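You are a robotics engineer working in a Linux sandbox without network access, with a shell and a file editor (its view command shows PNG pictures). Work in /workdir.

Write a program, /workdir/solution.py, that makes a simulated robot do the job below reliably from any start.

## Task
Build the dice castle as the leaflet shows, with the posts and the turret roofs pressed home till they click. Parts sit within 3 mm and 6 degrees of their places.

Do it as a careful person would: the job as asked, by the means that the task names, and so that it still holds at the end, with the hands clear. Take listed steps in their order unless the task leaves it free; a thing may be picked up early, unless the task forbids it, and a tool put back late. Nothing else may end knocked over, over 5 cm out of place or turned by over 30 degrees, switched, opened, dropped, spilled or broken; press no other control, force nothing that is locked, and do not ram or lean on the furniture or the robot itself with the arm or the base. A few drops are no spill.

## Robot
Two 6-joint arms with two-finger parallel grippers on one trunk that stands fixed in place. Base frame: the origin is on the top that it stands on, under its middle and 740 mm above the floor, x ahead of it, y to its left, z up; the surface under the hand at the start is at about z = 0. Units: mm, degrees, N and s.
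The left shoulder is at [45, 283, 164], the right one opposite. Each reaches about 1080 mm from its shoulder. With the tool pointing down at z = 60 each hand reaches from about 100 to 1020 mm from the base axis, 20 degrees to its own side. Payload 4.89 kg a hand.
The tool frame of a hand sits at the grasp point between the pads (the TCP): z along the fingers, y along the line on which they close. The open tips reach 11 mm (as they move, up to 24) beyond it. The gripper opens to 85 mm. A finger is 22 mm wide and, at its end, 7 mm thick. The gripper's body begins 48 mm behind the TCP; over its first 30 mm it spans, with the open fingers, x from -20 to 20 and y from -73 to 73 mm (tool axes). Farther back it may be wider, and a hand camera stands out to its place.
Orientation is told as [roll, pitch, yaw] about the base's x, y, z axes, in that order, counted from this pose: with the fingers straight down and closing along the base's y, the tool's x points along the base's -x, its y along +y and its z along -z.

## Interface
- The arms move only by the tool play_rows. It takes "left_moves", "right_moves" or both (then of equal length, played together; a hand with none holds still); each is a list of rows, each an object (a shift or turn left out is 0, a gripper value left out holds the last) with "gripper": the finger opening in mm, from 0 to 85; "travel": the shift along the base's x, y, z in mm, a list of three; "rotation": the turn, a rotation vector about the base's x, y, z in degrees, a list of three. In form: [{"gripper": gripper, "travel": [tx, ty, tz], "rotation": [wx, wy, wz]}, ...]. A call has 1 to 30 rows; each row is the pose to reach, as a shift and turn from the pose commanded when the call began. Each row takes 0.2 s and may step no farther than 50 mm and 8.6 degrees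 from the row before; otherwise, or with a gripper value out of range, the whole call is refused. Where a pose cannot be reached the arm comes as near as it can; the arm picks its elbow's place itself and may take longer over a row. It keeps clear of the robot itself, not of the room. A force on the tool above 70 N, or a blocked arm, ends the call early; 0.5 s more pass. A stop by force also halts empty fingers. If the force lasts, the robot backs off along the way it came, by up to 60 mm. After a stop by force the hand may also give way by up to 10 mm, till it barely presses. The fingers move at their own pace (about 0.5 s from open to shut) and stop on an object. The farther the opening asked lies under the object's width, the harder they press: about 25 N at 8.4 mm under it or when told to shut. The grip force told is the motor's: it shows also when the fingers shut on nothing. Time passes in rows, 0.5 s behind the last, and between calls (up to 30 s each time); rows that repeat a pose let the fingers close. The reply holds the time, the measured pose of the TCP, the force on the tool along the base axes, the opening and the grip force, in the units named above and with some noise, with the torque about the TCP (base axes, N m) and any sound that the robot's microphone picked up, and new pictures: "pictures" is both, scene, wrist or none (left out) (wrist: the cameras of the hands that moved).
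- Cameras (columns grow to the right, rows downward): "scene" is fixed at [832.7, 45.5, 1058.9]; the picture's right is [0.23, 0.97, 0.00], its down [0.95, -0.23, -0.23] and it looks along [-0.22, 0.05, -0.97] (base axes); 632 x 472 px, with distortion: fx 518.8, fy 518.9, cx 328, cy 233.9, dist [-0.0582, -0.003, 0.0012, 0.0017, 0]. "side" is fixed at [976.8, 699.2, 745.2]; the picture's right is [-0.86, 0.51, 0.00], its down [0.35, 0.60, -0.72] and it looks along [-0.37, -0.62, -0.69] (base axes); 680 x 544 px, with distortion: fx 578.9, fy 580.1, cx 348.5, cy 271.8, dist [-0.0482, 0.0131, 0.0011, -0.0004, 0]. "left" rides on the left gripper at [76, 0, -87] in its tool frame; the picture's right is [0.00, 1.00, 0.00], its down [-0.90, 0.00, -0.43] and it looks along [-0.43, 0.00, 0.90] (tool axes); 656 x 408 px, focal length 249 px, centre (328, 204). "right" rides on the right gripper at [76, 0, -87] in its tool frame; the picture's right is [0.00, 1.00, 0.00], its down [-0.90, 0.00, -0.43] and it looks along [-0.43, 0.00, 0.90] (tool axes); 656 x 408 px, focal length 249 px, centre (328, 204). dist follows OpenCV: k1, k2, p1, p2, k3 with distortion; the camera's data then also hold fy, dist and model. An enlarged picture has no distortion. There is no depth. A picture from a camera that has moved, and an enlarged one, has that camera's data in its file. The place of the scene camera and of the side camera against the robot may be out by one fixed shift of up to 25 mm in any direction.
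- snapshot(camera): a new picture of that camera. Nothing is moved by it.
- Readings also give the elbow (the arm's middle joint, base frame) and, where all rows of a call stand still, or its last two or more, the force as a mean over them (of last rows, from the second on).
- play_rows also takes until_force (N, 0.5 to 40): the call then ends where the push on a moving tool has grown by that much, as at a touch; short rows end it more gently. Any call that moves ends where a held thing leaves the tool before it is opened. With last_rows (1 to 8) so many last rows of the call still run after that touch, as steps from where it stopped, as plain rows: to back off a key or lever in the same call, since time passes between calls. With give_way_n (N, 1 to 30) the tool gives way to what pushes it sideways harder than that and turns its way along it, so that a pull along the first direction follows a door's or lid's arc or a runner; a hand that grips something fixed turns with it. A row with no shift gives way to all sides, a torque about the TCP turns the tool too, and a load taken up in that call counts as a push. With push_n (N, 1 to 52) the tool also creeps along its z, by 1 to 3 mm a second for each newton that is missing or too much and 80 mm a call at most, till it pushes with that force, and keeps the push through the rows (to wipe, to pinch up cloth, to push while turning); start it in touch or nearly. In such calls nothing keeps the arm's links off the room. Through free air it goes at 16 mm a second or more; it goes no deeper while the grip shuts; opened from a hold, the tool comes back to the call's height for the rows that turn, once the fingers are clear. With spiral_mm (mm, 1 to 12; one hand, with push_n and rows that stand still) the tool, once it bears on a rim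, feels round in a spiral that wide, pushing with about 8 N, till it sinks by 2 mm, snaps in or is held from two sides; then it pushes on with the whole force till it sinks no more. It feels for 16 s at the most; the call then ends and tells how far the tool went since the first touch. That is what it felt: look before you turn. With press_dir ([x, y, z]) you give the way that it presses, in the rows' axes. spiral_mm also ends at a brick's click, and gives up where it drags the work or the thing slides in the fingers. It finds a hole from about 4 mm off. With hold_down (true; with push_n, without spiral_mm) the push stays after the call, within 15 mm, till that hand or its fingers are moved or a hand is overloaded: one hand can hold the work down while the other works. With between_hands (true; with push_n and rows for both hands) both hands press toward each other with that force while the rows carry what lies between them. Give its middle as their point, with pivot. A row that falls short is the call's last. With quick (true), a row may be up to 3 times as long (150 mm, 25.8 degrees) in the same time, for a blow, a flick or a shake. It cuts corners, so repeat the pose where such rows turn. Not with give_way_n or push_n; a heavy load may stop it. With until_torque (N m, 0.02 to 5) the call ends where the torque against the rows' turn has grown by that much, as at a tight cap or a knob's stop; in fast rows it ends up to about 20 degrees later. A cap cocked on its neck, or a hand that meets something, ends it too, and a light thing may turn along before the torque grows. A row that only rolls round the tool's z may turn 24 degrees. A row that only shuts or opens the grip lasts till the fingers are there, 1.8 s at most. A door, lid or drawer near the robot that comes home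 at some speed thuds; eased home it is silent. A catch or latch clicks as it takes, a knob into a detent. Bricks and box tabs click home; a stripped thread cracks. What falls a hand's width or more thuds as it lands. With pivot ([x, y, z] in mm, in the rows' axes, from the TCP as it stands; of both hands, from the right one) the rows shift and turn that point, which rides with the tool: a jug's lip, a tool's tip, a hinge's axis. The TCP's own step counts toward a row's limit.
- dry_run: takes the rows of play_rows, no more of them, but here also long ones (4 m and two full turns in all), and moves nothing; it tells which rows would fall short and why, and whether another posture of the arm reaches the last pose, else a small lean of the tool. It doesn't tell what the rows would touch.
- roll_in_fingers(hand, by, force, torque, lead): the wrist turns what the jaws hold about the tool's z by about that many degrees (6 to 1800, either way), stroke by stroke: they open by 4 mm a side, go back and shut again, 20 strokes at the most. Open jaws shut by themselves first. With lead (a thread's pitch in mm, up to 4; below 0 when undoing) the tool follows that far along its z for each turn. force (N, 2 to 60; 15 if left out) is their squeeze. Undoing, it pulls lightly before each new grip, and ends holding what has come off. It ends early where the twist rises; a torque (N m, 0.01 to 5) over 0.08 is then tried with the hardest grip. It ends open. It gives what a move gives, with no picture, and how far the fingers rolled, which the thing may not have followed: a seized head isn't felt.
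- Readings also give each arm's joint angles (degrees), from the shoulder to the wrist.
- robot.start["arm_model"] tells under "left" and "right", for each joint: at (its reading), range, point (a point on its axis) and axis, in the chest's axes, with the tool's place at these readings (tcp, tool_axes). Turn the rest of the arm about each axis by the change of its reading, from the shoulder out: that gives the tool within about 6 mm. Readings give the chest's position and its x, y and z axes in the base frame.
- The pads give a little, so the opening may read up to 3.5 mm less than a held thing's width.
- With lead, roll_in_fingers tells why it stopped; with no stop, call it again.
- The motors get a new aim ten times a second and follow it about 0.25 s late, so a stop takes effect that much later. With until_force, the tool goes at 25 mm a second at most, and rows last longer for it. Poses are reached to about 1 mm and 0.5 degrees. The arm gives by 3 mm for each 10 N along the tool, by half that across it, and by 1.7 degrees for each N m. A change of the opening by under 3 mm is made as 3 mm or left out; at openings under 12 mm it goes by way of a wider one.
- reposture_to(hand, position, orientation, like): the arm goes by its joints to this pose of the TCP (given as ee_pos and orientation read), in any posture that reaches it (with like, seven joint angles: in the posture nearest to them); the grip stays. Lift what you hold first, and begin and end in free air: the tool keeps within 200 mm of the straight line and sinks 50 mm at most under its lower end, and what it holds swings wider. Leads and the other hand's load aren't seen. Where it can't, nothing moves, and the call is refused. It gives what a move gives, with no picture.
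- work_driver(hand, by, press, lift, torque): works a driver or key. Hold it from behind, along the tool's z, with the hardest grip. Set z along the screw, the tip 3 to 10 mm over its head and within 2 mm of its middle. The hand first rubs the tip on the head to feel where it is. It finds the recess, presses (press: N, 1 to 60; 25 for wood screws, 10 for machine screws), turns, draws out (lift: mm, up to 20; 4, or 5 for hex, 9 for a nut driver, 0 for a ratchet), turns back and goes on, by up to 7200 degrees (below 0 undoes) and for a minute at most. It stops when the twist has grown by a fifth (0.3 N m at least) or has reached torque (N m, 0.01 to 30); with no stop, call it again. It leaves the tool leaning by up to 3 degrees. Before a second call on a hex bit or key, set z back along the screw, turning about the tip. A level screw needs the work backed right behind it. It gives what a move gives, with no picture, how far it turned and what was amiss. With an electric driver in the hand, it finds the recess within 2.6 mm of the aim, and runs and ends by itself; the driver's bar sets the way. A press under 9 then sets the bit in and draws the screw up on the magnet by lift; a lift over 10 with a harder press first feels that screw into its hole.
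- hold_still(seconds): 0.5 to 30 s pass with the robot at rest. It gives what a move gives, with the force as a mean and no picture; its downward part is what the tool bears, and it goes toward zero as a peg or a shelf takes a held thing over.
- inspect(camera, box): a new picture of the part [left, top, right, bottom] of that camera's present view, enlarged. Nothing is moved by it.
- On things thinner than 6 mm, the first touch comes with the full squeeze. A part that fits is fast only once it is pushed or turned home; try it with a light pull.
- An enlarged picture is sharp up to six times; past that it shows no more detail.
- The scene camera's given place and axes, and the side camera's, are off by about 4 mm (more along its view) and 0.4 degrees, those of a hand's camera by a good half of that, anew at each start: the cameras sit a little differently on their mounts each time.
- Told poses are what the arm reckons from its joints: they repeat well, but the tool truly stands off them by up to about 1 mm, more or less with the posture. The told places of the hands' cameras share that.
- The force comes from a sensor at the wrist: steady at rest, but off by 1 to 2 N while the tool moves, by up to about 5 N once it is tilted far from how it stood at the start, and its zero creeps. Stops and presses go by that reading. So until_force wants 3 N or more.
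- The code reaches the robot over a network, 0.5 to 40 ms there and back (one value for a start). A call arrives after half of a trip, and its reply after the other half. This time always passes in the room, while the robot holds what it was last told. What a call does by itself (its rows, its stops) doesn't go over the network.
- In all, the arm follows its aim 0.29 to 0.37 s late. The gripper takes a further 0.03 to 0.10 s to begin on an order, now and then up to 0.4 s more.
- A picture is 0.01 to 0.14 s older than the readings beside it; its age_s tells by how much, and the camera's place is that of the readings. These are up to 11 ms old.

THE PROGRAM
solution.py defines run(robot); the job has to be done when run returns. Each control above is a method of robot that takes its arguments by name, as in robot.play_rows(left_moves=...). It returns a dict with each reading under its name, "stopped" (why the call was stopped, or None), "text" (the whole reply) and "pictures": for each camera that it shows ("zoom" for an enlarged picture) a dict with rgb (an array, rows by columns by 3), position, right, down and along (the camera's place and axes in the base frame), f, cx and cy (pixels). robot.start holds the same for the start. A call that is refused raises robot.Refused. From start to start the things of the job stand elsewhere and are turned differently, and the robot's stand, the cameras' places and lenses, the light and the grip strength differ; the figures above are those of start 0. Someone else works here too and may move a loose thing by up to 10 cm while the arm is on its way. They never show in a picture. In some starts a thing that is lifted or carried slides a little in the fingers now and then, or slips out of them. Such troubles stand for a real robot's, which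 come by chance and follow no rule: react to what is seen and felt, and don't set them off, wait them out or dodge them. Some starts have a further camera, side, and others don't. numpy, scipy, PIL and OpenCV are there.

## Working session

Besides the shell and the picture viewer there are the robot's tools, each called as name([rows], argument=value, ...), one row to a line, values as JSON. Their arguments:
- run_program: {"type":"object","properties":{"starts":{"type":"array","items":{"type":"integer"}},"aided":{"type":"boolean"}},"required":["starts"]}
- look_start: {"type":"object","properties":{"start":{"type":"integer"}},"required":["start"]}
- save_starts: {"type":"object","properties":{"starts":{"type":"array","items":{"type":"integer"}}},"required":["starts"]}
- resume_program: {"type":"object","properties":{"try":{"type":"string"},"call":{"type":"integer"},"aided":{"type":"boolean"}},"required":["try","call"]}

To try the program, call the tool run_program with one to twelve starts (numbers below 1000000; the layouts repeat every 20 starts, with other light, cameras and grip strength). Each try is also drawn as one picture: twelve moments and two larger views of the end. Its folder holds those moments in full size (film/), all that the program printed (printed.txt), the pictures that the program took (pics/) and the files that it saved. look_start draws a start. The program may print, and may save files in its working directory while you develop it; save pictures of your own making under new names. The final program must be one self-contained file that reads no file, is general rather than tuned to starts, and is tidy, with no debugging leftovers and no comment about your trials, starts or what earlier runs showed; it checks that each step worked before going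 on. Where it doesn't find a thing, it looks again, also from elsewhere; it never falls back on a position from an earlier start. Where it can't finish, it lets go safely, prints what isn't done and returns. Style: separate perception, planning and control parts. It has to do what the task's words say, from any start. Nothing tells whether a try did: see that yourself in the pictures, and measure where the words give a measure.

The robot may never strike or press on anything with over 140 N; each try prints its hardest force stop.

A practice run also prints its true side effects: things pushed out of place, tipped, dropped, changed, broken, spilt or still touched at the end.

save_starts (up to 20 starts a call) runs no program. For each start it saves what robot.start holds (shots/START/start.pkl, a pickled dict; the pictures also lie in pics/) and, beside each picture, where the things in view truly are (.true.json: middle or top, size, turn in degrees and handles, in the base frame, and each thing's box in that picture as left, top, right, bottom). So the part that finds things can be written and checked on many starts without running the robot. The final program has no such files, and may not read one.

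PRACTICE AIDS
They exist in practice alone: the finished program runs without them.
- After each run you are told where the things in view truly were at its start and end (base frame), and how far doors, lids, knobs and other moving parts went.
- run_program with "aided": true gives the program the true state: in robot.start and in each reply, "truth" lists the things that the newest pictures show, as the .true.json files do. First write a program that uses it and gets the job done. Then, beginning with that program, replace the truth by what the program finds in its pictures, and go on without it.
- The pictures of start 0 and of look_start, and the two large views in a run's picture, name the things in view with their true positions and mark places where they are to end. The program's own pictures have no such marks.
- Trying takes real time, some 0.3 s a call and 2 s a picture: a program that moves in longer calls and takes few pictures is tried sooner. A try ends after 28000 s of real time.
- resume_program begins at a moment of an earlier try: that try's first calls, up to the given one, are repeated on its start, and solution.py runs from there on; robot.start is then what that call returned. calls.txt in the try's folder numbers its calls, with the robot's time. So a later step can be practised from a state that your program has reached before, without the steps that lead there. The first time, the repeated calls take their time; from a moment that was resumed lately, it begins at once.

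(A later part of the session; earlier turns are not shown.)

```bash
cd /workdir; cat src/i_job.py src/k_fetch.py
```

```text
# ======================================================================================
# The job: moving both arms about, and keeping track of the things
# ======================================================================================

class Scene:
    """What is known to be on the table."""

    def __init__(self, mat, leaflet):
        self.mat, self.leaflet = mat, leaflet
        self.castle, self.loose, self.holders = [], [], []      # the castle's first thing is its base
        self.lost = []                                          # things to look for, as they were last seen
        self.unknown = []                                       # space that may hold things not yet found
        self.is_leaflet_brushed = False                         # whether an arm may have pushed it since it was seen

    @property
    def clicks_due(self):
        return sum(step.clicks for step in STEPS[:len(self.castle) - 1])

    @property
    def screens(self):
        return [(LEAFLET_WEDGE, self.leaflet.pose)] if self.leaflet else []

    def things(self, *without):
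        return [thing for thing in self.castle + self.loose + self.holders if thing not in without]

    def room(self, other=None, without=()):
        unknown = [thing for thing in self.unknown if thing not in without]
        return Room(self.mat, self.leaflet, self.things(*without) + unknown, other)

    def seat(self, step):
        return self.castle[0].pose @ step.seat

    def is_by_castle(self, thing):
        base = self.castle[0]
        return base.shape.clearance(apply(inverse(base.pose) @ thing.pose, thing.shape.skin), 10) < 10

    def move_castle(self, pose):
        motion = levelled(pose, MAT_THICKNESS + BASE_HEIGHT) @ inverse(self.castle[0].pose)
        for thing in self.castle:
            thing.pose = motion @ thing.pose

    def add(self, sighting):
        thing = sighting.thing
        (self.holders if thing.kind is STAND else self.loose).append(thing)
        if sighting.stands:
            if thing.kind.is_slender:
                thing.pose = levelled(thing.pose, MAT_THICKNESS - thing.kind.holder.low[2])
            thing.holder = Thing(STAND, thing.pose, thing.kind.holder)
            self.holders = [other for other in self.holders if not overlap(other, thing.holder)] + [thing.holder]

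    def lose(self, thing):
        self.loose = [other for other in self.loose if other is not thing]
        self.lost.append(thing)

    def bounds(self):
        """The corners of the space in which the kit may lie."""
        corners = [self.mat.spot(x, y) for x in (-1, 1) for y in (-1, 1)]
        return np.min(corners, axis=0) - (140, 60, MAT_THICKNESS), np.max(corners, axis=0) + (50, 60, 135)

    def unknown_space(self, low, high):
        return Thing(STAND, np.eye(4), Shape([box(*zip(low, high))], skin_step=12))


class Crew:
    """Both arms; the one that is idle makes way for the one that works."""

    def __init__(self, link):
        self.link, self.scene = link, None
        self.arms = {side: Arm(link, side) for side in ("left", "right")}

    def other(self, arm):
        return self.arms["right" if arm.side == "left" else "left"]

    def carrier(self):
        """The arm that holds something, or None."""
        for arm in self.arms.values():
            arm.check_load()
        return next((arm for arm in self.arms.values() if arm.load), None)

    def nearest_first(self, point):
        return sorted(self.arms.values(), key=lambda arm: np.linalg.norm(point - arm.body.centres[0]))

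    def travel(self, arm, goal, opening=None, onward=(), alone=False):
        """Takes an arm to a pose; onward are the poses that it will go on to. Alone, the other arm stays put."""
        body = arm.body.holding(max(opening or 0, arm.body.opening), arm.load)
        room = self.scene.room(self.other(arm).body if alone else None)
        corners = room.route(body, goal)
        if corners is None:
            raise NoWay(f"no free way for the {arm.side} arm")
        swept = [body.bent(angles) for angles in arm.kinematics.between(corners, 50)]
        swept += filter(None, map(body.at, onward))
        if not alone and not keeps_off(self.other(arm).body, swept, 30) and not self.park(self.other(arm), swept):
            self.park_both()
            return self.travel(arm, goal, opening, alone=True)
        self.scene.is_leaflet_brushed |= max(map(room.brush, swept)) > 4
        return arm.follow(corners, opening)

    def park(self, arm, swept=()):
        """Takes an arm up and to its own side, clear of the given postures of the other; tells if there was a way."""
        room = self.scene.room(self.other(arm).body)
        places = (body for body in parking_places(arm.body, room) if keeps_off(body, swept, 30))
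        for body in itertools.islice(places, 4):
            if corners := room.route(arm.body, body.tool):
                arm.follow(corners)
                return True
        return False

    def park_both(self):
        """Parks the arms in whichever order they leave each other room."""
        waiting = [arm for arm in self.arms.values() if not self.park(arm)]
        if not all(map(self.park, waiting)):
            raise NoWay("the arms can't make way")

    def aim(self, arm, points, directions, distances, beside=(), without=(), hidden=0.4):
        """Brings an arm's camera to see the points, from the first direction that allows it; tells if one did.

        With beside (postures of the other arm), that arm stays where it is.
        """
        room, target = self.scene.room(), (points.min(axis=0) + points.max(axis=0)) / 2
        screens = self.scene.things(*without) + [screen for body in beside[:1] for screen in body.screens()]
        screens += self.scene.screens
        ways_tried = 0
        for body in viewpoints(arm.body, arm.mount, target, directions, distances):
            if room.brush(body) > 0 or room.gap(body, 20) < 20 or not keeps_off(body, beside, 20):
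                continue
            if np.mean(covered(points, (body.tool @ arm.mount)[:3, 3], screens)) > hidden:
                continue
            try:
                self.travel(arm, body.tool, alone=bool(beside))
                return True
            except NoWay:
                ways_tried += 1
                if ways_tried == 4:
                    break
        return False

    def look(self, arm, points):
        return arm.look(points, self.other(arm).body.screens() + self.scene.screens)

    def look_round(self, points, azimuths, distance, elevation=60, without=(), arms=None):
        """Views of some points from several sides."""
        views = []
        for azimuth in azimuths:
            directions = [bearing(azimuth + aside, elevation + up) for up in (0, 12) for aside in (0, 25, -25)]
            for arm in arms or self.nearest_first(points.mean(axis=0)):
                if self.aim(arm, points, directions, (distance, 1.2 * distance), without=without):
                    views.append(self.look(arm, points))
                    break
        return views

    def fixed_view(self, picture):
        return fixed_view(picture, [screen for arm in self.arms.values() for screen in arm.body.screens()])


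# ======================================================================================
# The job: fetching a part
# ======================================================================================

NUDGES = [(0, 0), (0, 0), (0.8, 0), (-0.8, 0), (0, 0.8), (0, -0.8)]     # of the aim, try by try


class Fetcher:
    """Gets a part into a hand that holds it as its seat requires."""

    def __init__(self, crew, surveyor):
        self.crew, self.surveyor, self.dice = crew, surveyor, np.random.default_rng(0)
        self.origins = []       # the poses in which the part in hand can go back where it was taken from
        self.whim = 0           # how much chance adds to the costs, so that a plan that has failed isn't repeated

    def _meetings(self, thing, step):
        scene, kind = self.crew.scene, thing.kind
        room = scene.room(without=[thing])
        bodies = {side: arm.body.holding(85) for side, arm in self.crew.arms.items()}
        swivels = (0, 15, -15) if not thing.holder else (0, 25, -25, 45, -45) if kind is BANNER else (0,)
        source = Meetings(room, bodies, kind, thing.pose, LIFT, swivels)
        source.costs += self.whim * self.dice.random((len(source.costs), 1))
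        return source, Meetings(room, bodies, kind, scene.seat(step), step.travel + LIFT, preferred=thing.pose)

    def plan(self, thing, step):
        """The best way to get a thing to a step's seat: in one hand, by a stopover, or from hand to hand."""
        source, target = self._meetings(thing, step)
        best = plan_carry(source, target)
        if cost_of(best) > 6:
            best = min(best, plan_handover(source, target), key=cost_of)
        if cost_of(best) > (3 if thing.kind.rights else 8) and not thing.holder:
            best = min(best, plan_regrip(source, target, cost_of(best)), key=cost_of)
        return best

    def choose(self, step):
        """A loose part for a step, and the plan for it, if any. One that has dropped by the castle comes first."""
        scene = self.crew.scene
        parts = [thing for thing in scene.loose if thing.kind is step.kind]
        parts = parts or list(filter(None, [self.surveyor.search_everywhere(step.kind)]))
        if not parts:
            raise Setback(f"no {step.kind.name} is seen")
        if len(parts) > 1:
            parts.sort(key=lambda thing: (not scene.is_by_castle(thing),
                                          cost_of(plan_carry(*self._meetings(thing, step), limit=3))))
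        options = []
        for thing in parts:
            thing = thing if thing.holder or thing.examined else self.surveyor.examine(thing)
            options.append((thing, self.plan(thing, step)))
            if cost_of(options[-1][1]) < 15:
                break
        return min(options, key=lambda option: cost_of(option[1]))

    def fetch(self, step, setbacks):
        """Returns the arm that holds the part."""
        for stopovers_made in range(5):
            self.whim = 0.6 * max(setbacks + stopovers_made - 1, 0)
            thing, plan = self.choose(step)
            if plan is None:
                self.make_room(thing)
                continue
            arm = self.take(plan.take, thing)
            if plan.give:
                arm = self.hand_over(arm, plan)
            if plan.stopover is None:
                arm.load.pose = arm.load.pose @ inverse(plan.leave.pose) @ self.crew.scene.seat(step)
                return arm
            self.set_down(arm, plan.leave.pose, plan.stopover)
        raise Setback(f"the {step.kind.name} doesn't come to lie as wanted")

    def make_room(self, wanted):
        """Slides a part that can't be gripped into free room, or else a loose thing that lies next to it."""
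        crew = self.crew
        distance = lambda thing: np.linalg.norm(thing.centre - wanted.centre)
        for thing in sorted((thing for thing in crew.scene.loose if not thing.holder and distance(thing) < 110),
                            key=distance):
            thing = thing if thing.examined else self.surveyor.examine(thing)
            bodies = {side: arm.body for side, arm in crew.arms.items()}
            if plan := plan_push(crew.scene.room(without=[thing]), bodies, thing):
                return self.push(thing, plan)
        raise Lost(wanted)

    def push(self, thing, plan):
        arm, way = self.crew.arms[plan.side], unit(plan.slide)
        above, end = shift(z=HOVER) @ plan.start, shift(*plan.slide + RUN_UP * way) @ plan.start
        self.crew.travel(arm, above, 0, [plan.start, end])
        thing.examined = False
        if not arm.feel(above, plan.start, 4, last=8)["stopped"]:
            arm.feel(plan.start, end, 8, last=0)
            thing.pose = shift(*(arm.pose - plan.start)[:3, 3] - RUN_UP * way) @ thing.pose
            arm.line(shift(*-RUN_UP * way) @ arm.pose)
        arm.back_off()

    def grasp(self, arm, reach, thing, uncertainty):
        """Looks at a thing from just before it, then moves in and shuts the fingers on it.

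        One that sways is gripped right over its holder, since it would else jam in there.
        """
        crew, hold = self.crew, reach.hold
        mark = thing.holder if thing.holder and thing.kind.sways else thing
        tool, pose = reach.pose @ hold.tool, mark.pose
        for _ in range(3):
            view = crew.look(arm, apply(pose, mark.shape.vertices * 1.15))
            fit = Fit([(mark.shape, pose)], uncertainty, [view], crew.scene.things(mark))
            if fit.support < 0.4:
                raise Lost(thing)
            moved, pose, tool = gap_between(tool, fit.motion @ tool)[0], fit.pose, fit.motion @ tool
            if moved < 5:
                break
            arm.line(tool @ shift(z=-HOVER))
        arm.line(tool @ shift(z=12 - HOVER))
        arm.feel(tool @ shift(z=12 - HOVER), tool, 5, last=6)
        if gap_between(arm.pose, tool)[0] > 3 or not -4 < arm.grip(0) - hold.width < 2.5:
            arm.grip(hold.opening)
            arm.line(tool @ shift(z=-HOVER))
            raise Lost(thing)
        arm.load = Thing(thing.kind, inverse(hold.tool))

    def take(self, reach, thing):
        arm, tool = self.crew.arms[reach.side], reach.pose @ reach.hold.tool
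        self.crew.travel(arm, tool @ shift(z=-HOVER), reach.hold.opening, [tool, shift(z=LIFT) @ tool])
        per_mm = np.degrees(1 / thing.shape.radius)
        upright = thing.holder and thing.kind.is_slender
        degrees = (0.2, 0.2, 1) if upright else np.array([0.7, 0.7, 1.5]) * per_mm
        self.grasp(arm, reach, thing, spread((2, 2, 0.5) if upright else (2.5, 2.5, 0.8), degrees))
        self.crew.scene.loose.remove(thing)
        self.origins = [arm.carried.pose @ symmetry for symmetry in thing.kind.symmetries]
        arm.line(shift(z=LIFT) @ arm.pose)
        return arm

    def hand_over(self, giver, plan):
        taker, tool = self.crew.other(giver), plan.receive.pose @ plan.receive.hold.tool
        self.crew.travel(giver, plan.give.pose @ plan.give.hold.tool)
        self.crew.travel(taker, tool @ shift(z=-HOVER), plan.receive.hold.opening, alone=True)
        giver.check_load()
        try:
            self.grasp(taker, plan.receive, Thing(giver.load.kind, plan.receive.pose), spread(2, 3))
        except Lost as lost:
            giver.check_load()
            raise Setback(f"the {lost.thing.kind.name} can't be taken over") from lost
        giver.let_go()
        return taker

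    def set_down(self, arm, release, rest, slack=np.inf):
        """Lowers the part in hand by feel to within slack of a pose, and lets it go; it should then come to rest."""
        kind, tool = arm.load.kind, release @ inverse(arm.load.pose)
        self.crew.travel(arm, shift(z=LIFT) @ tool, onward=[tool])
        for nudge in NUDGES[1:]:
            arm.feel(shift(*nudge, LIFT) @ tool, shift(*nudge, -8) @ tool, 4, first=16, last=16)
            if arm.pose[2, 3] < tool[2, 3] + slack:
                self.crew.scene.loose.append(Thing(kind, rest))
                return arm.let_go()
            arm.line(shift(z=LIFT) @ tool)
        self.origins = []
        raise Setback(f"the {kind.name} doesn't go back to where it was")

    def put_aside(self, arm):
        """Frees a hand of its part: back where it came from, else resting on a free spot, else just set on one."""
        room, part = self.crew.scene.room(), arm.carried
        hold = Hold(round(arm.body.opening), min(round(arm.body.opening) + 14, 85), inverse(arm.load.pose), 0)
        meetings = Meetings(room, {arm.side: arm.body.holding(85)}, part.kind, part.pose, LIFT)
        spots = [set_on(spot, part.shape, part.pose) for spot in free_spots(room, part.centre, part.shape.radius)]
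        places = [(origin, origin, 4) for origin in self.origins]
        places += [*itertools.islice(stopovers(part.kind, part.pose, room), 64), *zip(spots, spots)]
        for limit, place in itertools.product((5, 30), places):
            tool = place[0] @ hold.tool
            if tool[2, 2] < 0.1 and meetings.effort(arm.side, hold, tool) < limit:
                return self.set_down(arm, *place)
        raise NoWay(f"there is no place to put the {part.kind.name} down")
```

```bash
cd /workdir; cat src/l_fit.py src/j_survey.py
```

```text
# ======================================================================================
# The job: fitting a part to the castle
# ======================================================================================

STANDOFF = 3        # how far over its first contact a part is held for aiming


class Fitter:
    """Lines a part up with its seat by sight, lowers it by feel, and checks that it sits."""

    def __init__(self, crew):
        self.crew = crew

    def tool_for(self, arm, step, height):
        return shift(z=height) @ self.crew.scene.seat(step) @ inverse(arm.load.pose)

    def can_fit(self, arm, step):
        """Whether the hand, as it holds the part, can bring it onto the seat."""
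        room, empty = self.crew.scene.room(), arm.body.holding(arm.body.opening)
        bodies = [empty.at(self.tool_for(arm, step, height)) for height in (0, step.travel + LIFT)]
        return all(body and room.gap(body, 2) > -1 and room.brush(body) < 45 for body in bodies)

    def bring_watcher(self, arm, step, anew):
        """Brings the other hand's camera to see the part at its entry; anew, from elsewhere than it stands.

        It looks along the line on which the fingers close, and so across the sight of the arm's own camera.
        """
        scene, watcher = self.crew.scene, self.crew.other(arm)
        tool = self.tool_for(arm, step, step.travel + STANDOFF)
        skin = apply(tool @ arm.load.pose, step.kind.shape.skin)
        points = skin[skin[:, 2] < skin[:, 2].min() + 40]
        points, target = points[::len(points) // 60 + 1], points.mean(axis=0)
        screens, present = scene.things() + [(arm.body.solids[0][0], tool)], (watcher.pose @ watcher.mount)[:3, 3]

        def merit(way):
            is_stale = anew and angle_between(way, present - target) < 25
            seen = np.mean(~covered(points, target + 220 * way, screens))
            return seen * abs(way @ tool[:3, 1]) * (0.5 if is_stale else 1)

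        ways = sorted(itertools.starmap(bearing, itertools.product(range(0, 360, 20), (32, 18, 46))), key=merit)
        beside = [arm.body.at(self.tool_for(arm, step, height)) for height in (step.travel, step.travel + LIFT, 0)]
        beside += [arm.body.holding(arm.body.opening + 18).at(self.tool_for(arm, step, 0) @ shift(z=-HOVER))]
        found = self.crew.aim(watcher, points, ways[:-36:-1], (210, 260), list(filter(None, beside)), hidden=0.7)
        return [watcher] if found else []

    def castle_views(self, arms, step, part):
        """Views of a part at its seat or over it, each set right against the parts that guide it."""
        scene = self.crew.scene
        entry = apply(shift(z=step.travel) @ scene.seat(step), step.kind.shape.vertices)
        entry = np.array([*entry.mean(axis=0)[:2], entry[:, 2].min()])
        around = entry + np.array(list(itertools.product((-42, 42), (-42, 42), (-22, 0))))
        views = [self.crew.look(arm, np.vstack([apply(part.pose, part.shape.vertices), around])) for arm in arms]
        others = scene.loose + scene.holders + [part]
        fit = Fit(scene.castle, spread((3, 3, 1), (0.2, 0.2, 1)), views, others, most=150, pivot=entry)
        if fit.support < 0.35:
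            raise Lost(scene.castle[0])
        if np.hypot(*(apply(fit.motion, entry) - entry)[:2]) > 2.5:
            scene.move_castle(fit.pose)
            raise Setback("the castle has shifted")
        guides = [thing for thing in scene.castle if thing.kind is step.guide]
        others += [thing for thing in scene.castle if thing not in guides]
        for view in views:
            view.camera = inverse(fit.motion) @ view.camera
            own = Fit(guides, spread(1, 0.25), [view], others, (0.6, 0.2, 0), pivot=entry)
            view.camera = inverse(own.motion) @ view.camera
        return views

    def sight_load(self, arm, watchers, step):
        """Sees how the part in hand stands to the castle; returns by how much that differs from what was thought."""
        part = arm.carried
        views = self.castle_views([arm] + watchers, step, part)
        for scale in (1, 3):
            fit = Fit([part], scale * spread((2.5, 1.5, 2.5), (1.2, 3, 1.2), arm.pose), views,
                      self.crew.scene.things(), pivot=arm.pose[:3, 3])
            if fit.support > 0.45:
                arm.load.pose = inverse(arm.pose) @ fit.pose
                return np.linalg.norm(part.shape.vertices @ (fit.pose - part.pose)[:3, :3].T
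                                      + (fit.pose - part.pose)[:3, 3], axis=1).max()
        raise Setback(f"the {step.kind.name} isn't seen in the fingers")

    def line_up(self, arm, watchers, step):
        """Brings the part to just over its entry, till the cameras show it there."""
        for _ in range(4):
            arm.line(self.tool_for(arm, step, step.travel + STANDOFF))
            if self.sight_load(arm, watchers, step) < 1.5:
                break

    def lower(self, arm, step, nudge):
        """Lowers the part by feel; tells whether it went in, as far as it goes without pressing."""
        top, bottom = (shift(*nudge) @ self.tool_for(arm, step, height) for height in (step.travel + STANDOFF, -5))
        arm.feel(top, bottom, 6, first=13, last=20)
        height = arm.carried.pose[2, 3] - self.crew.scene.seat(step)[2, 3]
        return height < (step.travel - 2.5 if step.clicks else 2)

    def insert(self, arm, step, is_retry):
        """Puts the part in hand on its seat and lets go; returns the arms whose cameras see it there."""
        crew = self.crew
        for count, nudge in enumerate(NUDGES):
            if count % 2 == 0:
                crew.travel(arm, self.tool_for(arm, step, step.travel + LIFT), onward=[self.tool_for(arm, step, 0)])
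                watchers = self.bring_watcher(arm, step, is_retry or count > 0)
                self.sight_load(arm, watchers, step)
            if not self.can_fit(arm, step):
                raise Setback(f"the {step.kind.name} has slid too far in the fingers")
            self.line_up(arm, watchers, step)
            if self.lower(arm, step, nudge):
                break
            arm.line(self.tool_for(arm, step, step.travel + 2 * STANDOFF))
        else:
            raise Setback(f"the {step.kind.name} doesn't go in")
        if step.clicks and angle_between(arm.pose[:3, 2], -Z) < 20:       # a leaning hand would push sideways
            arm.nudge(0.85 * arm.press(crew.scene.clicks_due + 1, step.travel))
        arm.let_go()
        return [arm] + watchers

    def sight_part(self, step, arms):
        """The Fit of a part on its seat, from these arms' cameras as they stand, or else from new sides."""
        scene = self.crew.scene
        part = Thing(step.kind, scene.seat(step))
        seen = lambda views: Fit([part], spread((1.5, 1.5, 3), 2), views, scene.things())
        fit = seen(self.castle_views(arms, step, part)) if arms else None
        if fit is None or not sits(step, part.pose, fit):
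            scene.unknown = [part]
            views = []
            try:
                for azimuth in (20, 140, 260):
                    for view in self.crew.look_round(apply(part.pose, part.shape.vertices), [azimuth], 200, 55):
                        views += self.castle_views([self.crew.arms[view.side]], step, part)
            finally:
                scene.unknown = []
            fit = seen(views)
        return fit

    def press_corner(self, corner):
        """Presses down what stands at a corner of the tower with the tips of the shut fingers."""
        crew, base = self.crew, self.crew.scene.castle[0].pose
        points = np.vstack([apply(inverse(base) @ thing.pose, thing.shape.vertices) for thing in crew.scene.castle])
        height = points[np.hypot(*(points[:, :2] - corner).T) < 3][:, 2].max()
        top, room, options = apply(base, (*corner, height + fingertip(0))), crew.scene.room(), []
        for arm, heading in itertools.product(crew.arms.values(), range(0, 360, 30)):
            body = arm.body.holding(0).at(shift(*top + 10 * Z) @ turn(Z, heading) @ HAND_DOWN)
            if body and room.gap(body, 5) > 3:
                options.append((posture_cost(room, body) + stride(arm.body.angles, body.angles) / 700, arm, body.tool))
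        if not options:
            raise NoWay("the top of the tower can't be reached")
        _, arm, above = min(options, key=lambda option: option[0])
        crew.travel(arm, shift(z=LIFT) @ above, 0, [above])
        arm.line(above)
        arm.feel(above, shift(z=-16) @ above, 3, first=8, last=8)
        give = arm.press(crew.scene.clicks_due, 8)
        heard = crew.link.clicks
        arm.nudge(35 * unit(give + 0.1 * Z), rows=1)
        return crew.link.clicks >= heard

    def secure(self):
        """Presses the tower's corners in turn, the latest first, till every post and roof has clicked and stayed so."""
        scene, link = self.crew.scene, self.crew.link
        seats = [tuple(step.seat[:2, 3]) for step in STEPS[:len(scene.castle) - 1] if step.clicks]
        for corner in 4 * list(dict.fromkeys(reversed(seats))):
            for _ in range(2):
                if link.clicks >= scene.clicks_due or self.press_corner(corner):
                    break


def sits(step, seat, fit):
    """Whether a fit shows the part on its seat; one that clicks home may yet have to be pressed."""
    kind = step.kind
    miss = apply(fit.pose, kind.shape.centre) - apply(seat, kind.shape.centre)
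    miss[2] -= np.clip(miss[2], 0, step.clicks * (step.travel - 4))
    turned = gap_between(nearest_twin(kind, fit.pose, seat), seat)[1]
    leans = angle_between(fit.pose[:3, 2], Z)
    return fit.support > 0.4 and np.linalg.norm(miss) < 2.4 and (leans if kind.is_round else turned) < 5.5


# ======================================================================================
# The job: looking for the things
# ======================================================================================

def patch(centre, half, height):
    """Points that span a block of space standing on the mat."""
    return np.array(list(itertools.product((-half, 0, half), (-half, 0, half), (0, height)))) + (*centre[:2], MAT_THICKNESS)


class Surveyor:
    """Takes the cameras about and fills in the scene from what they show."""

    def __init__(self, crew):
        self.crew = crew
        self.searches = 0       # each search looks from other sides than the one before
        self.overhead = None    # where the room's camera truly is

    def first_survey(self):
        """Finds the mat, the leaflet, the base and the parts, and calibrates the hand cameras on the base."""
        crew = self.crew
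        overview = self._overview()
        scene = crew.scene
        scene.unknown = [scene.unknown_space(*scene.bounds())]
        views = []
        for azimuths in ((180, 90, 0, 270), (45, 135, 225, 315)):
            views += self._sweep(azimuths)
            scene.mat = find_mat(views) or scene.mat
            if found := Search(views, scene.mat, *scene.bounds()).find({BASE: 1}):
                break
        else:
            raise Setback("the base isn't seen")
        base = found[0].thing
        views += [view for arm in crew.arms.values() for view in crew.look_round(
            apply(base.pose, base.shape.vertices), (45, 315) if arm.side == "left" else (135, 225), 300, 65, arms=[arm])]
        self._calibrate(views, base)
        scene.castle = [base]
        self._collect_kit(views)
        self._place_leaflet(overview)
        scene.unknown = []

    def _overview(self):
        """Finds the mat and the leaflet in the room's camera, with the arms farther aside if need be."""
        crew = self.crew
        pictures = crew.link.readings["pictures"]
        for attempt in range(3):
            views = {name: crew.fixed_view(pictures[name]) for name in ("scene", "side") if name in pictures}
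            mat, leaflet = find_mat(views.values()), find_leaflet(views["scene"])
            if mat and (leaflet is not None or attempt == 2):
                crew.scene = Scene(mat, None if leaflet is None else Thing(LEAFLET, leaflet))
                return views["scene"]
            for arm in crew.arms.values():
                arm.line(shift(0, 60 * np.sign(arm.pose[1, 3]), 40) @ arm.pose)
            pictures = crew.link.call("snapshot", camera="scene")["pictures"]
        raise Setback("the mat isn't seen")

    def _sweep(self, azimuths):
        """Views of both halves of the mat."""
        mat, crew = self.crew.scene.mat, self.crew
        views = []
        for side, sign in (("left", 1), ("right", -1)):
            points = patch(mat.spot(-0.2, 0.52 * sign), 0.55 * mat.half[1], 100)
            views += crew.look_round(points, [sign * azimuth for azimuth in azimuths], 380, arms=[crew.arms[side]])
        return views

    def _calibrate(self, views, base):
        base.pose, mounts = calibrate(views, base, {side: arm.mount for side, arm in self.crew.arms.items()})
        base.pose = levelled(base.pose, MAT_THICKNESS + BASE_HEIGHT)
        for side, arm in self.crew.arms.items():
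            arm.mount = mounts[side]
        for view in views:
            view.camera = view.tool @ mounts[view.side]

    def _place_leaflet(self, overview):
        """The room's camera stands off its told place; the kit tells by how much, and so where the leaflet is."""
        scene = self.crew.scene
        kit = Fit(scene.things(), spread(13, 0.4), [overview], most=120, pivot=overview.camera[:3, 3])
        correction = inverse(kit.motion) if kit.support > 0.4 else np.eye(4)
        self.overhead = correction @ overview.camera
        if scene.leaflet:
            scene.leaflet.pose = levelled(correction @ scene.leaflet.pose, 0)
            self._fit_leaflet(overview, 8)

    def _fit_leaflet(self, overview, doubt):
        """Refines the leaflet's pose, which is off by about so many millimetres; tells whether it was seen."""
        leaflet, overview.camera = self.crew.scene.leaflet, self.overhead
        fit = Fit([leaflet], spread((doubt, doubt, 1), (0.2, 0.2, doubt / 5)), [overview])
        if fit.support > 0.6:
            leaflet.pose = fit.pose
        return fit.support > 0.6

    def check_leaflet(self):
        crew = self.crew
        if crew.scene.is_leaflet_brushed:
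            overview = crew.fixed_view(crew.link.call("snapshot", camera="scene")["pictures"]["scene"])
            crew.scene.is_leaflet_brushed = not self._fit_leaflet(overview, 15)

    def _collect_kit(self, views):
        """The tall things come first, since they hide the others in part."""
        scene = self.crew.scene
        counts = collections.Counter(step.kind for step in STEPS)
        tall = {kind: count for kind, count in counts.items() if kind.is_slender}
        for wanted in (tall | {STAND: 2}, counts - collections.Counter(tall)):
            for sighting in Search(views, scene.mat, *scene.bounds(), scene.things()).find(wanted, laid_out_rests):
                scene.add(sighting)

    def _collect(self, kind, search):
        sighting = search.find_one(kind)
        if sighting:
            self.crew.scene.add(sighting)
        return sighting and sighting.thing

    def _views_round(self, points, distance):
        scene = self.crew.scene
        self.searches += 1
        scene.unknown = [scene.unknown_space(points.min(axis=0), points.max(axis=0))]
        try:
            return self.crew.look_round(points, np.array([30, 150, 270]) + 47 * (self.searches % 5), distance, 50)
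        finally:
            scene.unknown = []

    def search_near(self, kind, centre, half, height):
        """Looks for a thing round a place from several sides; adds it to the scene and returns it, or None."""
        scene, points = self.crew.scene, patch(centre, half, height)
        views = self._views_round(points, max(210, 2.5 * half))
        low, high = points.min(axis=0) - (10, 10, MAT_THICKNESS), points.max(axis=0) + 10
        search = Search(views, scene.mat, low, high, scene.things(), float(np.clip(half / 25, 1.5, 3)))
        return self._collect(kind, search)

    def search_everywhere(self, kind):
        scene = self.crew.scene
        self.searches += 1
        views = self._sweep(np.array([180, 90, 0, 270]) + 23 * (self.searches % 4))
        return self._collect(kind, Search(views, scene.mat, *scene.bounds(), scene.things()))

    def examine(self, thing):
        """Takes a closer look at a loose thing; returns it as it is now found."""
        self.crew.scene.loose.remove(thing)
        top = apply(thing.pose, thing.shape.vertices)[:, 2].max()
        found = self.search_near(thing.kind, thing.centre, thing.shape.radius + 12, max(top, 45))
        if found is None:
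            raise Lost(thing)
        found.examined = True
        return found

    def find_again(self, thing):
        """Looks for a thing that was moved or has dropped, first round where it was."""
        if thing.kind is BASE:
            return self._find_castle()
        reach = min(thing.shape.radius, 50) + 105
        height = max(np.ptp(thing.shape.vertices, axis=0).max(), 60)
        return self.search_near(thing.kind, thing.centre, reach, height) or self.search_everywhere(thing.kind)

    def _find_castle(self):
        scene = self.crew.scene
        points = patch(scene.castle[0].centre, 200, 10 + max(thing.centre[2] for thing in scene.castle))
        views = self._views_round(points, 380)
        low, high = points.min(axis=0) - Z * MAT_THICKNESS, points.max(axis=0)
        for sighting in Search(views, scene.mat, low, high, scene.loose + scene.holders).find({BASE: 1}):
            scene.move_castle(sighting.thing.pose)
        fit = Fit(scene.castle, spread((4, 4, 1), (0.2, 0.2, 2)), views, scene.loose + scene.holders, most=150)
        if fit.support < 0.4:
            raise Lost(scene.castle[0])
        scene.move_castle(fit.pose)
```

```bash
cd /workdir; cat src/g_choose.py src/c_kit.py
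```

```text
# ======================================================================================
# Planning: how to hold a part, how to get it to its seat, and where to look from
# ======================================================================================

Hold = collections.namedtuple("Hold", "width opening tool cost")        # tool: the tool's pose in the part's frame
Reach = collections.namedtuple("Reach", "side hold pose cost")          # pose: the part's, as the hand meets it
HOVER = 55      # how far from a grip the hand stops to look
LIFT = 25       # how far a part is drawn straight up when taken


@functools.lru_cache(maxsize=None)
def holds(kind):
    """Every way to hold a part: each grip at each lean and depth, with the camera on either side."""
    found = []
    for (rank, grip), lean, side in itertools.product(enumerate(kind.grips), range(-165, 181, 15), (1, -1)):
        opening = int(np.clip(grip.width + 14, 28, 85))
        pointing, closing = apply(turn(grip.closing, lean), grip.pointing), side * np.asarray(grip.closing)
        for shallow, depth in enumerate(grip.depths):
            tool = frame(grip.middle + (depth - fingertip(grip.width)) * pointing,
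                         np.column_stack([np.cross(closing, pointing), closing, pointing]))
            if hand_shape(opening).clearance(apply(inverse(tool), kind.shape.skin), 5) > 4:
                found.append(Hold(grip.width, opening, tool, rank + 0.4 * shallow + 0.1 * abs(lean) / 90))
    return found


def lean_cost(tool):
    return (np.degrees(np.arccos(np.clip(-tool[..., 2, 2], -1, 1))) / 55) ** 2


def posture_cost(room, body):
    """Straining postures cost more; one that may touch the leaflet is the last resort."""
    brush = room.brush(body)
    strain = max(abs(body.angles[5]) - 100, 0) / 100 + max(45 - body.angles[2], 0) / 30
    return strain + (0.15 * brush if brush < 8 else 12 + 0.3 * brush if brush < 45 else np.inf)


class Meetings:
    """The ways in which the hands can meet a part at a pose (or its twins), to take it or to leave it there.

    Swivels are the turns about the vertical that the closing fingers may give a part that is taken.
    """

    def __init__(self, room, bodies, kind, pose, rise, swivels=(0,), preferred=None):
        self.room, self.bodies, self.kind, self.pose, self.rise = room, bodies, kind, pose, rise
        twins = [pose @ symmetry for symmetry in kind.symmetries]
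        if kind.is_round and abs(pose[2, 2]) < 0.9:         # a round thing on its side is held with y level
            twins = [pose @ turn(Z, np.degrees(np.arctan2(pose[2, 1], pose[2, 0])) + half) for half in (0, 180)]
        centre = apply(pose, kind.shape.centre)
        self.poses = np.array([nudged(twin, np.array([0, 0, 0, 0, 0, angle]), centre)
                               for angle in swivels for twin in twins])
        self.swivels = np.repeat(swivels, len(twins))
        self.costs = np.array([lean_cost(self.poses @ hold.tool) for hold in holds(kind)])
        self.costs += (self.swivels != 0) * 1.5 + np.abs(self.swivels) / 30
        if preferred is not None:
            self.costs += [0.002 * gap_between(twin, preferred)[1] for twin in self.poses]
        self._best = {}

    def bound(self, index):
        return self.costs[index].min()

    def best(self, side, index):
        """The cheapest Reach for a hand with the hold of that number, or None."""
        if (side, index) not in self._best:
            best, hold = None, holds(self.kind)[index]
            for twin in np.argsort(self.costs[index]):
                if best and self.costs[index, twin] > best.cost - 0.2:
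                    break
                tool = self.poses[twin] @ hold.tool
                if tool[2, 2] < 0.1 and not (self.swivels[twin] and self._fouls(hold, tool)):
                    cost = self.costs[index, twin] + self.effort(side, hold, tool)
                    best = Reach(side, hold, self.poses[twin], cost) if cost < (best.cost if best else np.inf) else best
            self._best[side, index] = best
        return self._best[side, index]

    def _fouls(self, hold, tool):
        return hand_shape(hold.opening).clearance(apply(inverse(tool) @ self.pose, self.kind.shape.skin), 4) < 3

    def effort(self, side, hold, tool):
        """The cost of the posture; infinite unless the open hand can come and go and the part can rise freely."""
        if self.room.gap_of(hand_shape(hold.width), tool, 2) < 1.4:
            return np.inf
        costs = []
        for opening, stop in ((hold.opening, tool), (hold.opening, tool @ shift(z=-HOVER)),
                              (hold.width, shift(z=self.rise) @ tool), (hold.width, shift(z=self.rise / 2) @ tool),
                              (hold.opening, tool @ shift(z=-12)), (hold.opening, tool @ shift(z=-30))):
            body = self.bodies[side].holding(opening).at(stop)
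            gap = self.room.gap(body, 6) if body else 0
            if gap < 1.4:
                return np.inf
            costs.append(posture_cost(self.room, body) + 0.08 * (6 - gap))
        return max(costs)


Plan = collections.namedtuple("Plan", "cost take give receive leave stopover", defaults=(None,) * 4)


def cost_of(plan):
    return plan.cost if plan else np.inf


def plan_carry(source, target, limit=np.inf):
    """One hand takes the part and leaves it at the target."""
    best, options = None, holds(source.kind)
    bounds = [hold.cost + source.bound(index) + target.bound(index) for index, hold in enumerate(options)]
    for index, side in itertools.product(np.argsort(bounds), source.bodies):
        if bounds[index] >= (best.cost if best else limit):
            break
        take = source.best(side, index)
        leave = take and target.best(side, index)
        if leave and (cost := take.cost + leave.cost + take.hold.cost) < (best.cost if best else limit):
            best = Plan(cost, take, leave=leave)
    return best


def plan_regrip(source, target, limit):
    """One hand puts the part down on a free spot of the mat, at best such that it can be carried on to the target."""
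    best, uncertain = None, 9       # the cost that is expected where the way on takes more than that
    meetings = lambda pose: Meetings(source.room, source.bodies, source.kind, pose, source.rise)
    for release, rest in itertools.islice(stopovers(source.kind, source.pose, source.room), 64):
        if first := plan_carry(source, meetings(release), limit - 2):
            onward = min(cost_of(plan_carry(meetings(rest), target, min(limit - 2 - first.cost, uncertain))), uncertain)
            if first.cost + onward + 2 < limit:
                best = first._replace(cost=first.cost + onward + 2, stopover=rest)
                limit = best.cost - 1
                if best.cost < 5:
                    break
    return best


def free_spots(room, near, radius):
    """Spots of the mat with room for a thing, those that are freest and nearest first."""
    spots = np.array([room.mat.spot(x, y) for x in (-0.4, 0, 0.4) for y in np.linspace(-0.75, 0.75, 11)])
    freedom = np.minimum(room.tree.query(spots)[0] - radius, 70)
    merits = freedom - 0.1 * np.linalg.norm(spots - near, axis=1)
    return [spots[index] for index in np.argsort(-merits) if freedom[index] > 12]


def set_on(spot, shape, pose):
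    """The pose with these axes in which a shape touches the spot's level, centred over it."""
    pose = frame(axes=pose[:3, :3])
    return shift(*spot - (*apply(pose, shape.centre)[:2], apply(pose, shape.vertices)[:, 2].min())) @ pose


def stopovers(kind, pose, room):
    """Where a part may be let go to rest upright, or as it does now: pairs of its poses before and after."""
    rests = [rest for rest, shape in kind.rests if shape is kind.shape]
    likeness = lambda rest: max((pose @ symmetry)[2, :3] @ rest[2, :3] for symmetry in kind.symmetries)
    rests = [rest for rest in rests if rest[2, 2] > 0.99 > likeness(rest)] + [max(rests, key=likeness)]
    for spot, rest in itertools.product(free_spots(room, pose[:3, 3], kind.shape.radius), rests):
        lean = turn(Y, kind.rights if rest[2, 2] > 0.99 else 0)
        for heading in range(0, 360, 45):
            yield tuple(set_on(spot, kind.shape, turn(Z, heading) @ axes) for axes in (lean @ rest, rest))


Push = collections.namedtuple("Push", "cost side start slide")      # start: the tool's pose, RUN_UP short of the thing
RUN_UP = 7


def plan_push(room, bodies, thing):
    """How shut fingers can slide a hemmed-in thing to where it can be gripped, or at least lies freer; or None."""
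    skin, options = apply(thing.pose, thing.shape.skin), []
    for azimuth, distance in itertools.product(range(0, 360, 15), (20, 35, 55)):
        slide = distance * bearing(azimuth, 0)
        gap = min(room.gap_of(thing.shape, shift(*share * slide + 3 * Z) @ thing.pose, 2) for share in (0.3, 0.6, 1))
        stays_on = room.mat.height(thing.centre + slide, -10) >= room.mat.height(thing.centre)
        if gap > 0.5 and stays_on and (push := push_along(room, bodies, thing, slide)):
            there = Meetings(room, bodies, thing.kind, shift(*slide) @ thing.pose, LIFT)
            freedom = min(room.tree.query(skin + slide)[0].min(), 45)
            cost = push.cost + min(cost_of(plan_carry(there, there)), 60) + 0.02 * distance - 0.2 * freedom
            options.append(push._replace(cost=cost))
    return min(options, key=cost_of, default=None)


def push_along(room, bodies, thing, slide):
    """The easiest Push, aimed at a thing's middle, that slides it so far; or None."""
    skin, way, options = apply(thing.pose, thing.shape.skin), unit(slide), []
    height = max(skin[:, 2].min(), room.mat.height(skin, 25).max()) + 1.5 + fingertip(0)
    for roll in range(0, 360, 90):
        middle = shift(*thing.centre[:2], height) @ turn(Z, np.degrees(np.arctan2(way[1], way[0])) + roll) @ HAND_DOWN
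        tools = (shift(*-back * way) @ middle for back in range(120, -1, -2))
        touch = next((tool for tool in tools if hand_shape(0).clearance(apply(inverse(tool), skin), 5) < 1), middle)
        tools = [shift(*offset) @ touch for offset in np.linspace(-RUN_UP * way, slide, 5)]
        for side, body in bodies.items():
            path = [body.holding(0).at(tool) for tool in tools]
            if all(path) and min(room.gap(stop, 3) for stop in path) > 1.4:
                options.append(Push(max(posture_cost(room, stop) for stop in path), side, tools[0], slide))
    return min(options, key=cost_of, default=None)


def plan_handover(source, target):
    """One hand takes the part and hands it to the other in free air, which leaves it at the target."""
    kind, bodies = source.kind, source.bodies
    reaches = lambda meetings: sorted(filter(None, itertools.starmap(
        meetings.best, itertools.product(bodies, range(len(holds(kind)))))), key=lambda r: r.cost + r.hold.cost)
    pairs = [(take.cost + take.hold.cost + leave.cost + leave.hold.cost, take, leave)
             for take, leave in itertools.product(reaches(source)[:60], reaches(target)[:60]) if take.side != leave.side]
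    for cost, take, leave in sorted(pairs, key=lambda pair: pair[0])[:400]:
        for symmetry in kind.symmetries:
            giving = take.hold._replace(tool=symmetry @ take.hold.tool)
            pose = hands_agree(giving, leave.hold) and meeting_pose(source.room, bodies, take.side, giving, leave)
            if isinstance(pose, np.ndarray):
                return Plan(cost + 3, take, take._replace(pose=pose @ symmetry), leave._replace(pose=pose), leave)
    return None


def hands_agree(giving, taking):
    """Whether two hands can hold a part together, and come and go, without touching."""
    if angle_between(giving.tool[:3, 2], taking.tool[:3, 2]) < 70:
        return False
    stages = [(giving.width, 0, taking.opening, 20), (giving.width, 0, taking.opening, 0),
              (giving.width, 0, taking.width, 0), (giving.opening, 0, taking.width, 0),
              (giving.opening, 20, taking.width, 0)]
    return all(hand_shape(first).clearance(apply(shift(z=a) @ inverse(giving.tool) @ taking.tool @ shift(z=-b),
                                                 hand_shape(second).skin), 10) > 6.5 for first, a, second, b in stages)


def meeting_pose(room, bodies, side, giving, leave):
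    """A part's pose in free air at which both hands can hold it, coming from above and from their own sides."""
    a, b = -giving.tool[:3, 2], -leave.hold.tool[:3, 2]
    across = unit(a - b)
    up = unit(a + b + 1e-3 * giving.tool[:3, 0])
    upright = frame(axes=np.array([np.cross(across, up), across, up]))
    options, spots = [], [room.mat.spot(x, y, 270) for x in (0, 0.7) for y in (0, -0.25, 0.25)]
    for spot, heading, lean in itertools.product(spots, (0, 30, -30, 60, -60), (0, -30, 30, -60)):
        pose = shift(*spot) @ turn(Y, lean) @ turn(Z, heading + (0 if side == "left" else 180)) @ upright
        pair = [[bodies[hand].holding(hold.opening).at(pose @ hold.tool @ shift(z=-back)) for back in (0, HOVER)]
                for hand, hold in ((side, giving), (leave.side, leave.hold))]
        every = pair[0] + pair[1]
        if all(every) and all(room.gap(body, 25) > 24 for body in every) and pair[0][0].gap_to(pair[1][0], 5) > 2:
            options.append((sum(posture_cost(room, body) + lean_cost(body.tool) for body in every), len(options), pose))
    return min(options)[2] if options else None


def viewpoints(body, mount, target, directions, distances):
    """Postures (the easiest first) that put the camera at these directions and distances from a target.

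    The target then shows in the part of the picture that the fingers leave free.
    """
    options = []
    for (rank, direction), (step, distance) in itertools.product(enumerate(directions), enumerate(distances)):
        for dip, roll in itertools.product((4, 15, 26), range(0, 360, 30)):
            camera = shift(*(target + distance * direction)) @ align(Z, -direction) @ turn(Z, roll) @ turn(X, -dip)
            tool = camera @ inverse(mount)
            angles = body.kinematics.reach(tool) if tool[2, 2] < 0.1 else None
            if angles is not None:
                cost = lean_cost(tool) + stride(body.angles, angles) / 700 + 0.3 * (rank + step) + abs(dip - 15) / 40
                options.append((cost, len(options), angles))
    return (body.bent(angles) for _, _, angles in sorted(options))


# ======================================================================================
# The kit: its parts, where the leaflet puts them, and how each can be held
# ======================================================================================
# A part's origin is the point that comes to rest on its seat; z is up, x is toward the tray.

CORNERS = [(-36, -36), (-36, 36), (36, -36), (36, 36)]
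SOCKETS = [(132.3, -47, 12), (132.3, 47, 12)]
BASE_HEIGHT, POCKET_DEPTH, MAT_THICKNESS = 14, 10, 6
POST_HEIGHT, LOW_WALL, HIGH_WALL, TURRET_HEIGHT, STAND_HEIGHT = 112, 100, 111, 18, 62
LEAFLET_WIDTH, LEAFLET_LENGTH, LEAFLET_LEAN, LEAFLET_FOOT = 420, 300, 60, 7


def base_shape():
    heights = (-BASE_HEIGHT, 9.8)
    solids = [box((-50, 50), (-52, 52), (-BASE_HEIGHT, 0)), box((132.3, 137), (-52, 52), heights),
              box((50, 137), (-52, 52), (-BASE_HEIGHT, -9), "felt")]
    for x, y, z in SOCKETS:
        solids += [box((50, 137), (y, np.sign(y) * 52), heights), lathe([(9, -BASE_HEIGHT), (9, z)], x=x, y=y)]
    return Shape(solids, [square(25.5)] + [square(5.2, *at) for at in CORNERS] + [circle(3.3, *at) for at in SOCKETS])


def post_shape():
    solids = [box((-4, 4), (-4, 4), (0, POST_HEIGHT)),
              Solid(np.vstack([square(5), square(5, z=-8.5), square(4, z=-10)]), "grey"),
              lathe([(3.7, POST_HEIGHT), (3.7, 114.5), (1.6, 120)])]
    grooves = ((2, 0), (2, POST_HEIGHT - 3.5), (2.9, POST_HEIGHT))
    rib = np.array([(x, y, z) for groove, z in grooves for x in (groove, 8) for y in (groove, 8)])
    return Shape(solids + [Solid(rib * (i, j, 1), "grey") for i in (-1, 1) for j in (-1, 1)])


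def wall_shape(height, gate=0, prints=()):
    def sheet(left, right, foot, top):
        outline = [(x, z) for x in (-1.5, 1.5) for z in (foot or 2, top)] + [(x, foot) for x in (-0.5, 0.5)]
        return slab(outline, (left, right), "pale")
    legs = [sheet(side * 20, side * 31.5, 0, gate) for side in (-1, 1)] if gate else []
    marks = [Solid(np.array([(x, side * y, z) for x in (-1.7, 1.7) for side in (-1, 1) for y, z in outline]), paint)
             for paint, outline in prints]
    return Shape([sheet(-31.5, 31.5, gate, height)] + legs + marks)


def baffle_shape(drop, paint):
    outlines = [[(-5, 0), (5, 0), (5, 11), (-5, 11)],
                [(-5, 0), (-2, 0), (-2, -10), (-4.2, -12.6), (-5, -12.6)],
                [(2, 0), (5, 0), (5, -drop - 3.3), (2, -drop - 1.9)],
                [(5, -drop), (5, -drop - 3.3), (38, -drop - 15.4), (38, -drop - 18.7)]]
    return Shape([slab(outline, (-27, 27), paint) for outline in outlines])


def ring_shape():
    solids = []
    for x, y in CORNERS:
        solids += [lathe([(11, 0), (11, TURRET_HEIGHT)], x=x, y=y),
                   lathe([(3.3, TURRET_HEIGHT), (3.3, 23), (2, 25)], x=x, y=y)]
    pieces = [((-36, 36), (0, 12))] + [((middle - 4, middle + 4), (12, 18)) for middle in (-16, 0, 16)]
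    for across, (along, heights) in itertools.product(((-43, -34), (34, 43)), pieces):
        solids += [box(along, across, heights), box(across, along, heights)]
    return Shape(solids)


def roof_shape():
    return Shape([lathe([(11.5, 0), (11.5, 10)], "red"), lathe([(12.5, 10), (1.3, 33.2)], "red")], [circle(3.8)])


def banner_shape():
    flag = [(x, y, z) for x in (-2.5, 2.5) for y, z in ((0, 28), (9.6, 35.7), (-9.6, 35.7), (9.6, 60), (-9.6, 60))]
    return Shape([lathe([(3, 0), (3, -10.8), (1.6, -12)], "yellow"), lathe([(2, 14.2), (2, 64)], "yellow"),
                  lathe([(5.6, 0), (6.5, 0.8), (6.5, 13.3), (5.6, 14.2)], "yellow"), Solid(np.array(flag), "blue")])


def on_leaflet(across, up):
    """Points of the leaflet's leaning board, from the table under the middle of its lower edge."""
    lean = np.radians(LEAFLET_LEAN)
    return np.multiply.outer(across, Y) + np.multiply.outer(up, (-np.cos(lean), 0, np.sin(lean))) + LEAFLET_FOOT * Z


def leaflet_shape(with_stand=False):
    """The board alone, or a wedge that holds it together with its stand."""
    corners = on_leaflet(np.array([-0.5, -0.5, 0.5, 0.5]) * LEAFLET_WIDTH, np.array([0, 1, 0, 1]) * LEAFLET_LENGTH)
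    stand = box((-225, 12), (-222, 222), (0, 8)).vertices if with_stand else corners - 3 * X
    return Shape([Solid(np.vstack([corners, stand]), "paper")], skin_step=8)


# Where a part can be held: the middle between the pads, the line on which they close, the part's width there,
# the best direction for the fingers to point in, and how far the tips may reach beyond the middle (best first).
Grip = collections.namedtuple("Grip", "middle closing width pointing depths")


class Kind:
    """A sort of thing.

    lies: the directions that can point down when it lies loose; turns: how many turns about z leave it the same;
    grips: best first; holder: what it may stand in; sways: whether it leans in there; rights: the lean from which
    it rights itself when let go.
    """

    def __init__(self, name, shape, lies, turns=1, grips=(), holder=None, sways=False, rights=0):
        self.name, self.shape, self.turns, self.grips = name, shape, turns, grips
        self.paint, self.holder = shape.solids[0].paint, holder and Shape([holder])
        self.rests = [(align(unit(down), -Z), shape) for down in lies]
        if holder:
            self.rests.append((np.eye(4), Shape(shape.solids + [holder], shape.holes)))
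        self.sways, self.rights = sways, rights
        self.is_slender, self.is_round = bool(holder) and len(lies) == 1, turns > 4
        self.symmetries = [turn(Z, 360 * i / turns) for i in range(turns)]


def wall_kind(name, height, **features):
    grips = [Grip((0, 0, height - 10), X, 3, -Z, (10,)), Grip((0, 0, 45), Y, 63, X, (8, 0.6))]
    return Kind(name, wall_shape(height, **features), [X], 2, grips, box((-5, 5), (-36, 36), (0, 16), "pale"), True)


def baffle_kind(paint, drop):
    grips = [Grip((0, 0, 3), X, 10, -Z, (8,)), Grip((8, 0, -drop), Y, 54, -X, (6, 0)),
             Grip((28, 0, -drop - 12.4), unit((0.42, 0, 0.91)), 3, unit((-0.91, 0, 0.42)), (6,))]
    lies = [(-np.sin(angle), 0, -np.cos(angle)) for angle in np.radians([30, 45, 60, 74, 90, 180, 210, 235])]
    return Kind(paint + " baffle", baffle_shape(drop, paint), lies + [Y, -Y], 1, grips, STAND_PLATE)


STAND_PLATE = box((-1.5, 1.5), (-31.5, 31.5), (-STAND_HEIGHT, 0), "pale")
STAND = Kind("stand", Shape([STAND_PLATE]), [-Z], 2)
LEAFLET, LEAFLET_WEDGE = Kind("leaflet", leaflet_shape(), [-Z]), leaflet_shape(with_stand=True)
BASE = Kind("base", base_shape(), [-Z])
RAMP = Kind("ramp", Shape([slab([(25, 0), (25, 11), (-20, 40), (-25, 40), (-25, 0)], (-25, 25), "brown")]),
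            [-Z, -X, Y, -Y, (29, 0, 45)], 1,
            [Grip((-8, 0, 22), Y, 50, -Z, (8, 3)), Grip((0, 0, 8), X, 50, -Z, (5,)),
             Grip((-20, 0, 20), Z, 40, X, (4,))])
POST = Kind("post", post_shape(), [X], 4, [Grip((0, 0, z), Y, 16, -Z, (12, 5, 0)) for z in (100, 65, 30)],
            box((-10, 10), (-10, 10), (-10, 0), "pale"))
GATE = wall_kind("gate wall", LOW_WALL, gate=36,
                 prints=[("blue", [(0, 54.5), (9, 66), (9, 83)]), ("grey", [(22, 36), (22, 42.5)])])
PLAIN = wall_kind("plain wall", LOW_WALL)
WINDOW = wall_kind("window wall", HIGH_WALL, prints=[("grey", [(6.5, 57), (6.5, 82), (4.6, 86.5), (0, 88.5)])])
ORANGE, YELLOW = baffle_kind("orange", 35.4), baffle_kind("yellow", 11.6)
RING = Kind("ring", ring_shape(), [-Z, Z], 4, [Grip((38.5, 0, 10), X, 9, -Z, (7,))])
ROOF = Kind("roof", roof_shape(), [-Z, (23.2, 0, 11.2)], 24, [Grip((0, 0, 10), Y, 25, -Z, (7, 4, 2))], rights=28)
BANNER = Kind("banner", banner_shape(), [X], 2,
              [Grip((0, 0, 54), X, 5, -Z, (11,)), Grip((0, 0, 9), Y, 13, X, (5,)), Grip((0, 0, 50), Y, 20, X, (3,))],
              lathe([(9, -12), (9, 0)], "pale"))


class Thing:
    holder = None       # the Thing that it stands in
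    examined = False    # whether it has been looked at from close by

    def __init__(self, kind, pose, shape=None):
        self.kind, self.pose, self.shape = kind, pose, shape or kind.shape

    @property
    def centre(self):
        return apply(self.pose, self.shape.centre)

    def __iter__(self):
        return iter((self.shape, self.pose))


# A part's seat in the base's frame, the kind of part that guides it there, how far it slides down from its first
# contact, and whether it clicks home.
Step = collections.namedtuple("Step", "kind seat guide travel clicks", defaults=(False,))
STEPS = [
    Step(RAMP, shift(z=-POCKET_DEPTH), BASE, POCKET_DEPTH),
    *(Step(POST, shift(x, y), BASE, 10, True) for x, y in CORNERS),
    Step(PLAIN, shift(-36), POST, 120), Step(GATE, shift(36), POST, 120),
    *(Step(WINDOW, shift(y=y) @ turn(Z, 90), POST, 120) for y in (-36, 36)),
    Step(ORANGE, shift(35.7, 0, LOW_WALL) @ turn(Z, 180), POST, 74),
    Step(YELLOW, shift(-35.7, 0, LOW_WALL), POST, 50),
    Step(RING, shift(z=POST_HEIGHT), POST, 8),
    *(Step(ROOF, shift(x, y, POST_HEIGHT + TURRET_HEIGHT), RING, 7, True) for x, y in CORNERS),
    *(Step(BANNER, shift(*socket), BASE, 12) for socket in SOCKETS),
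]
```

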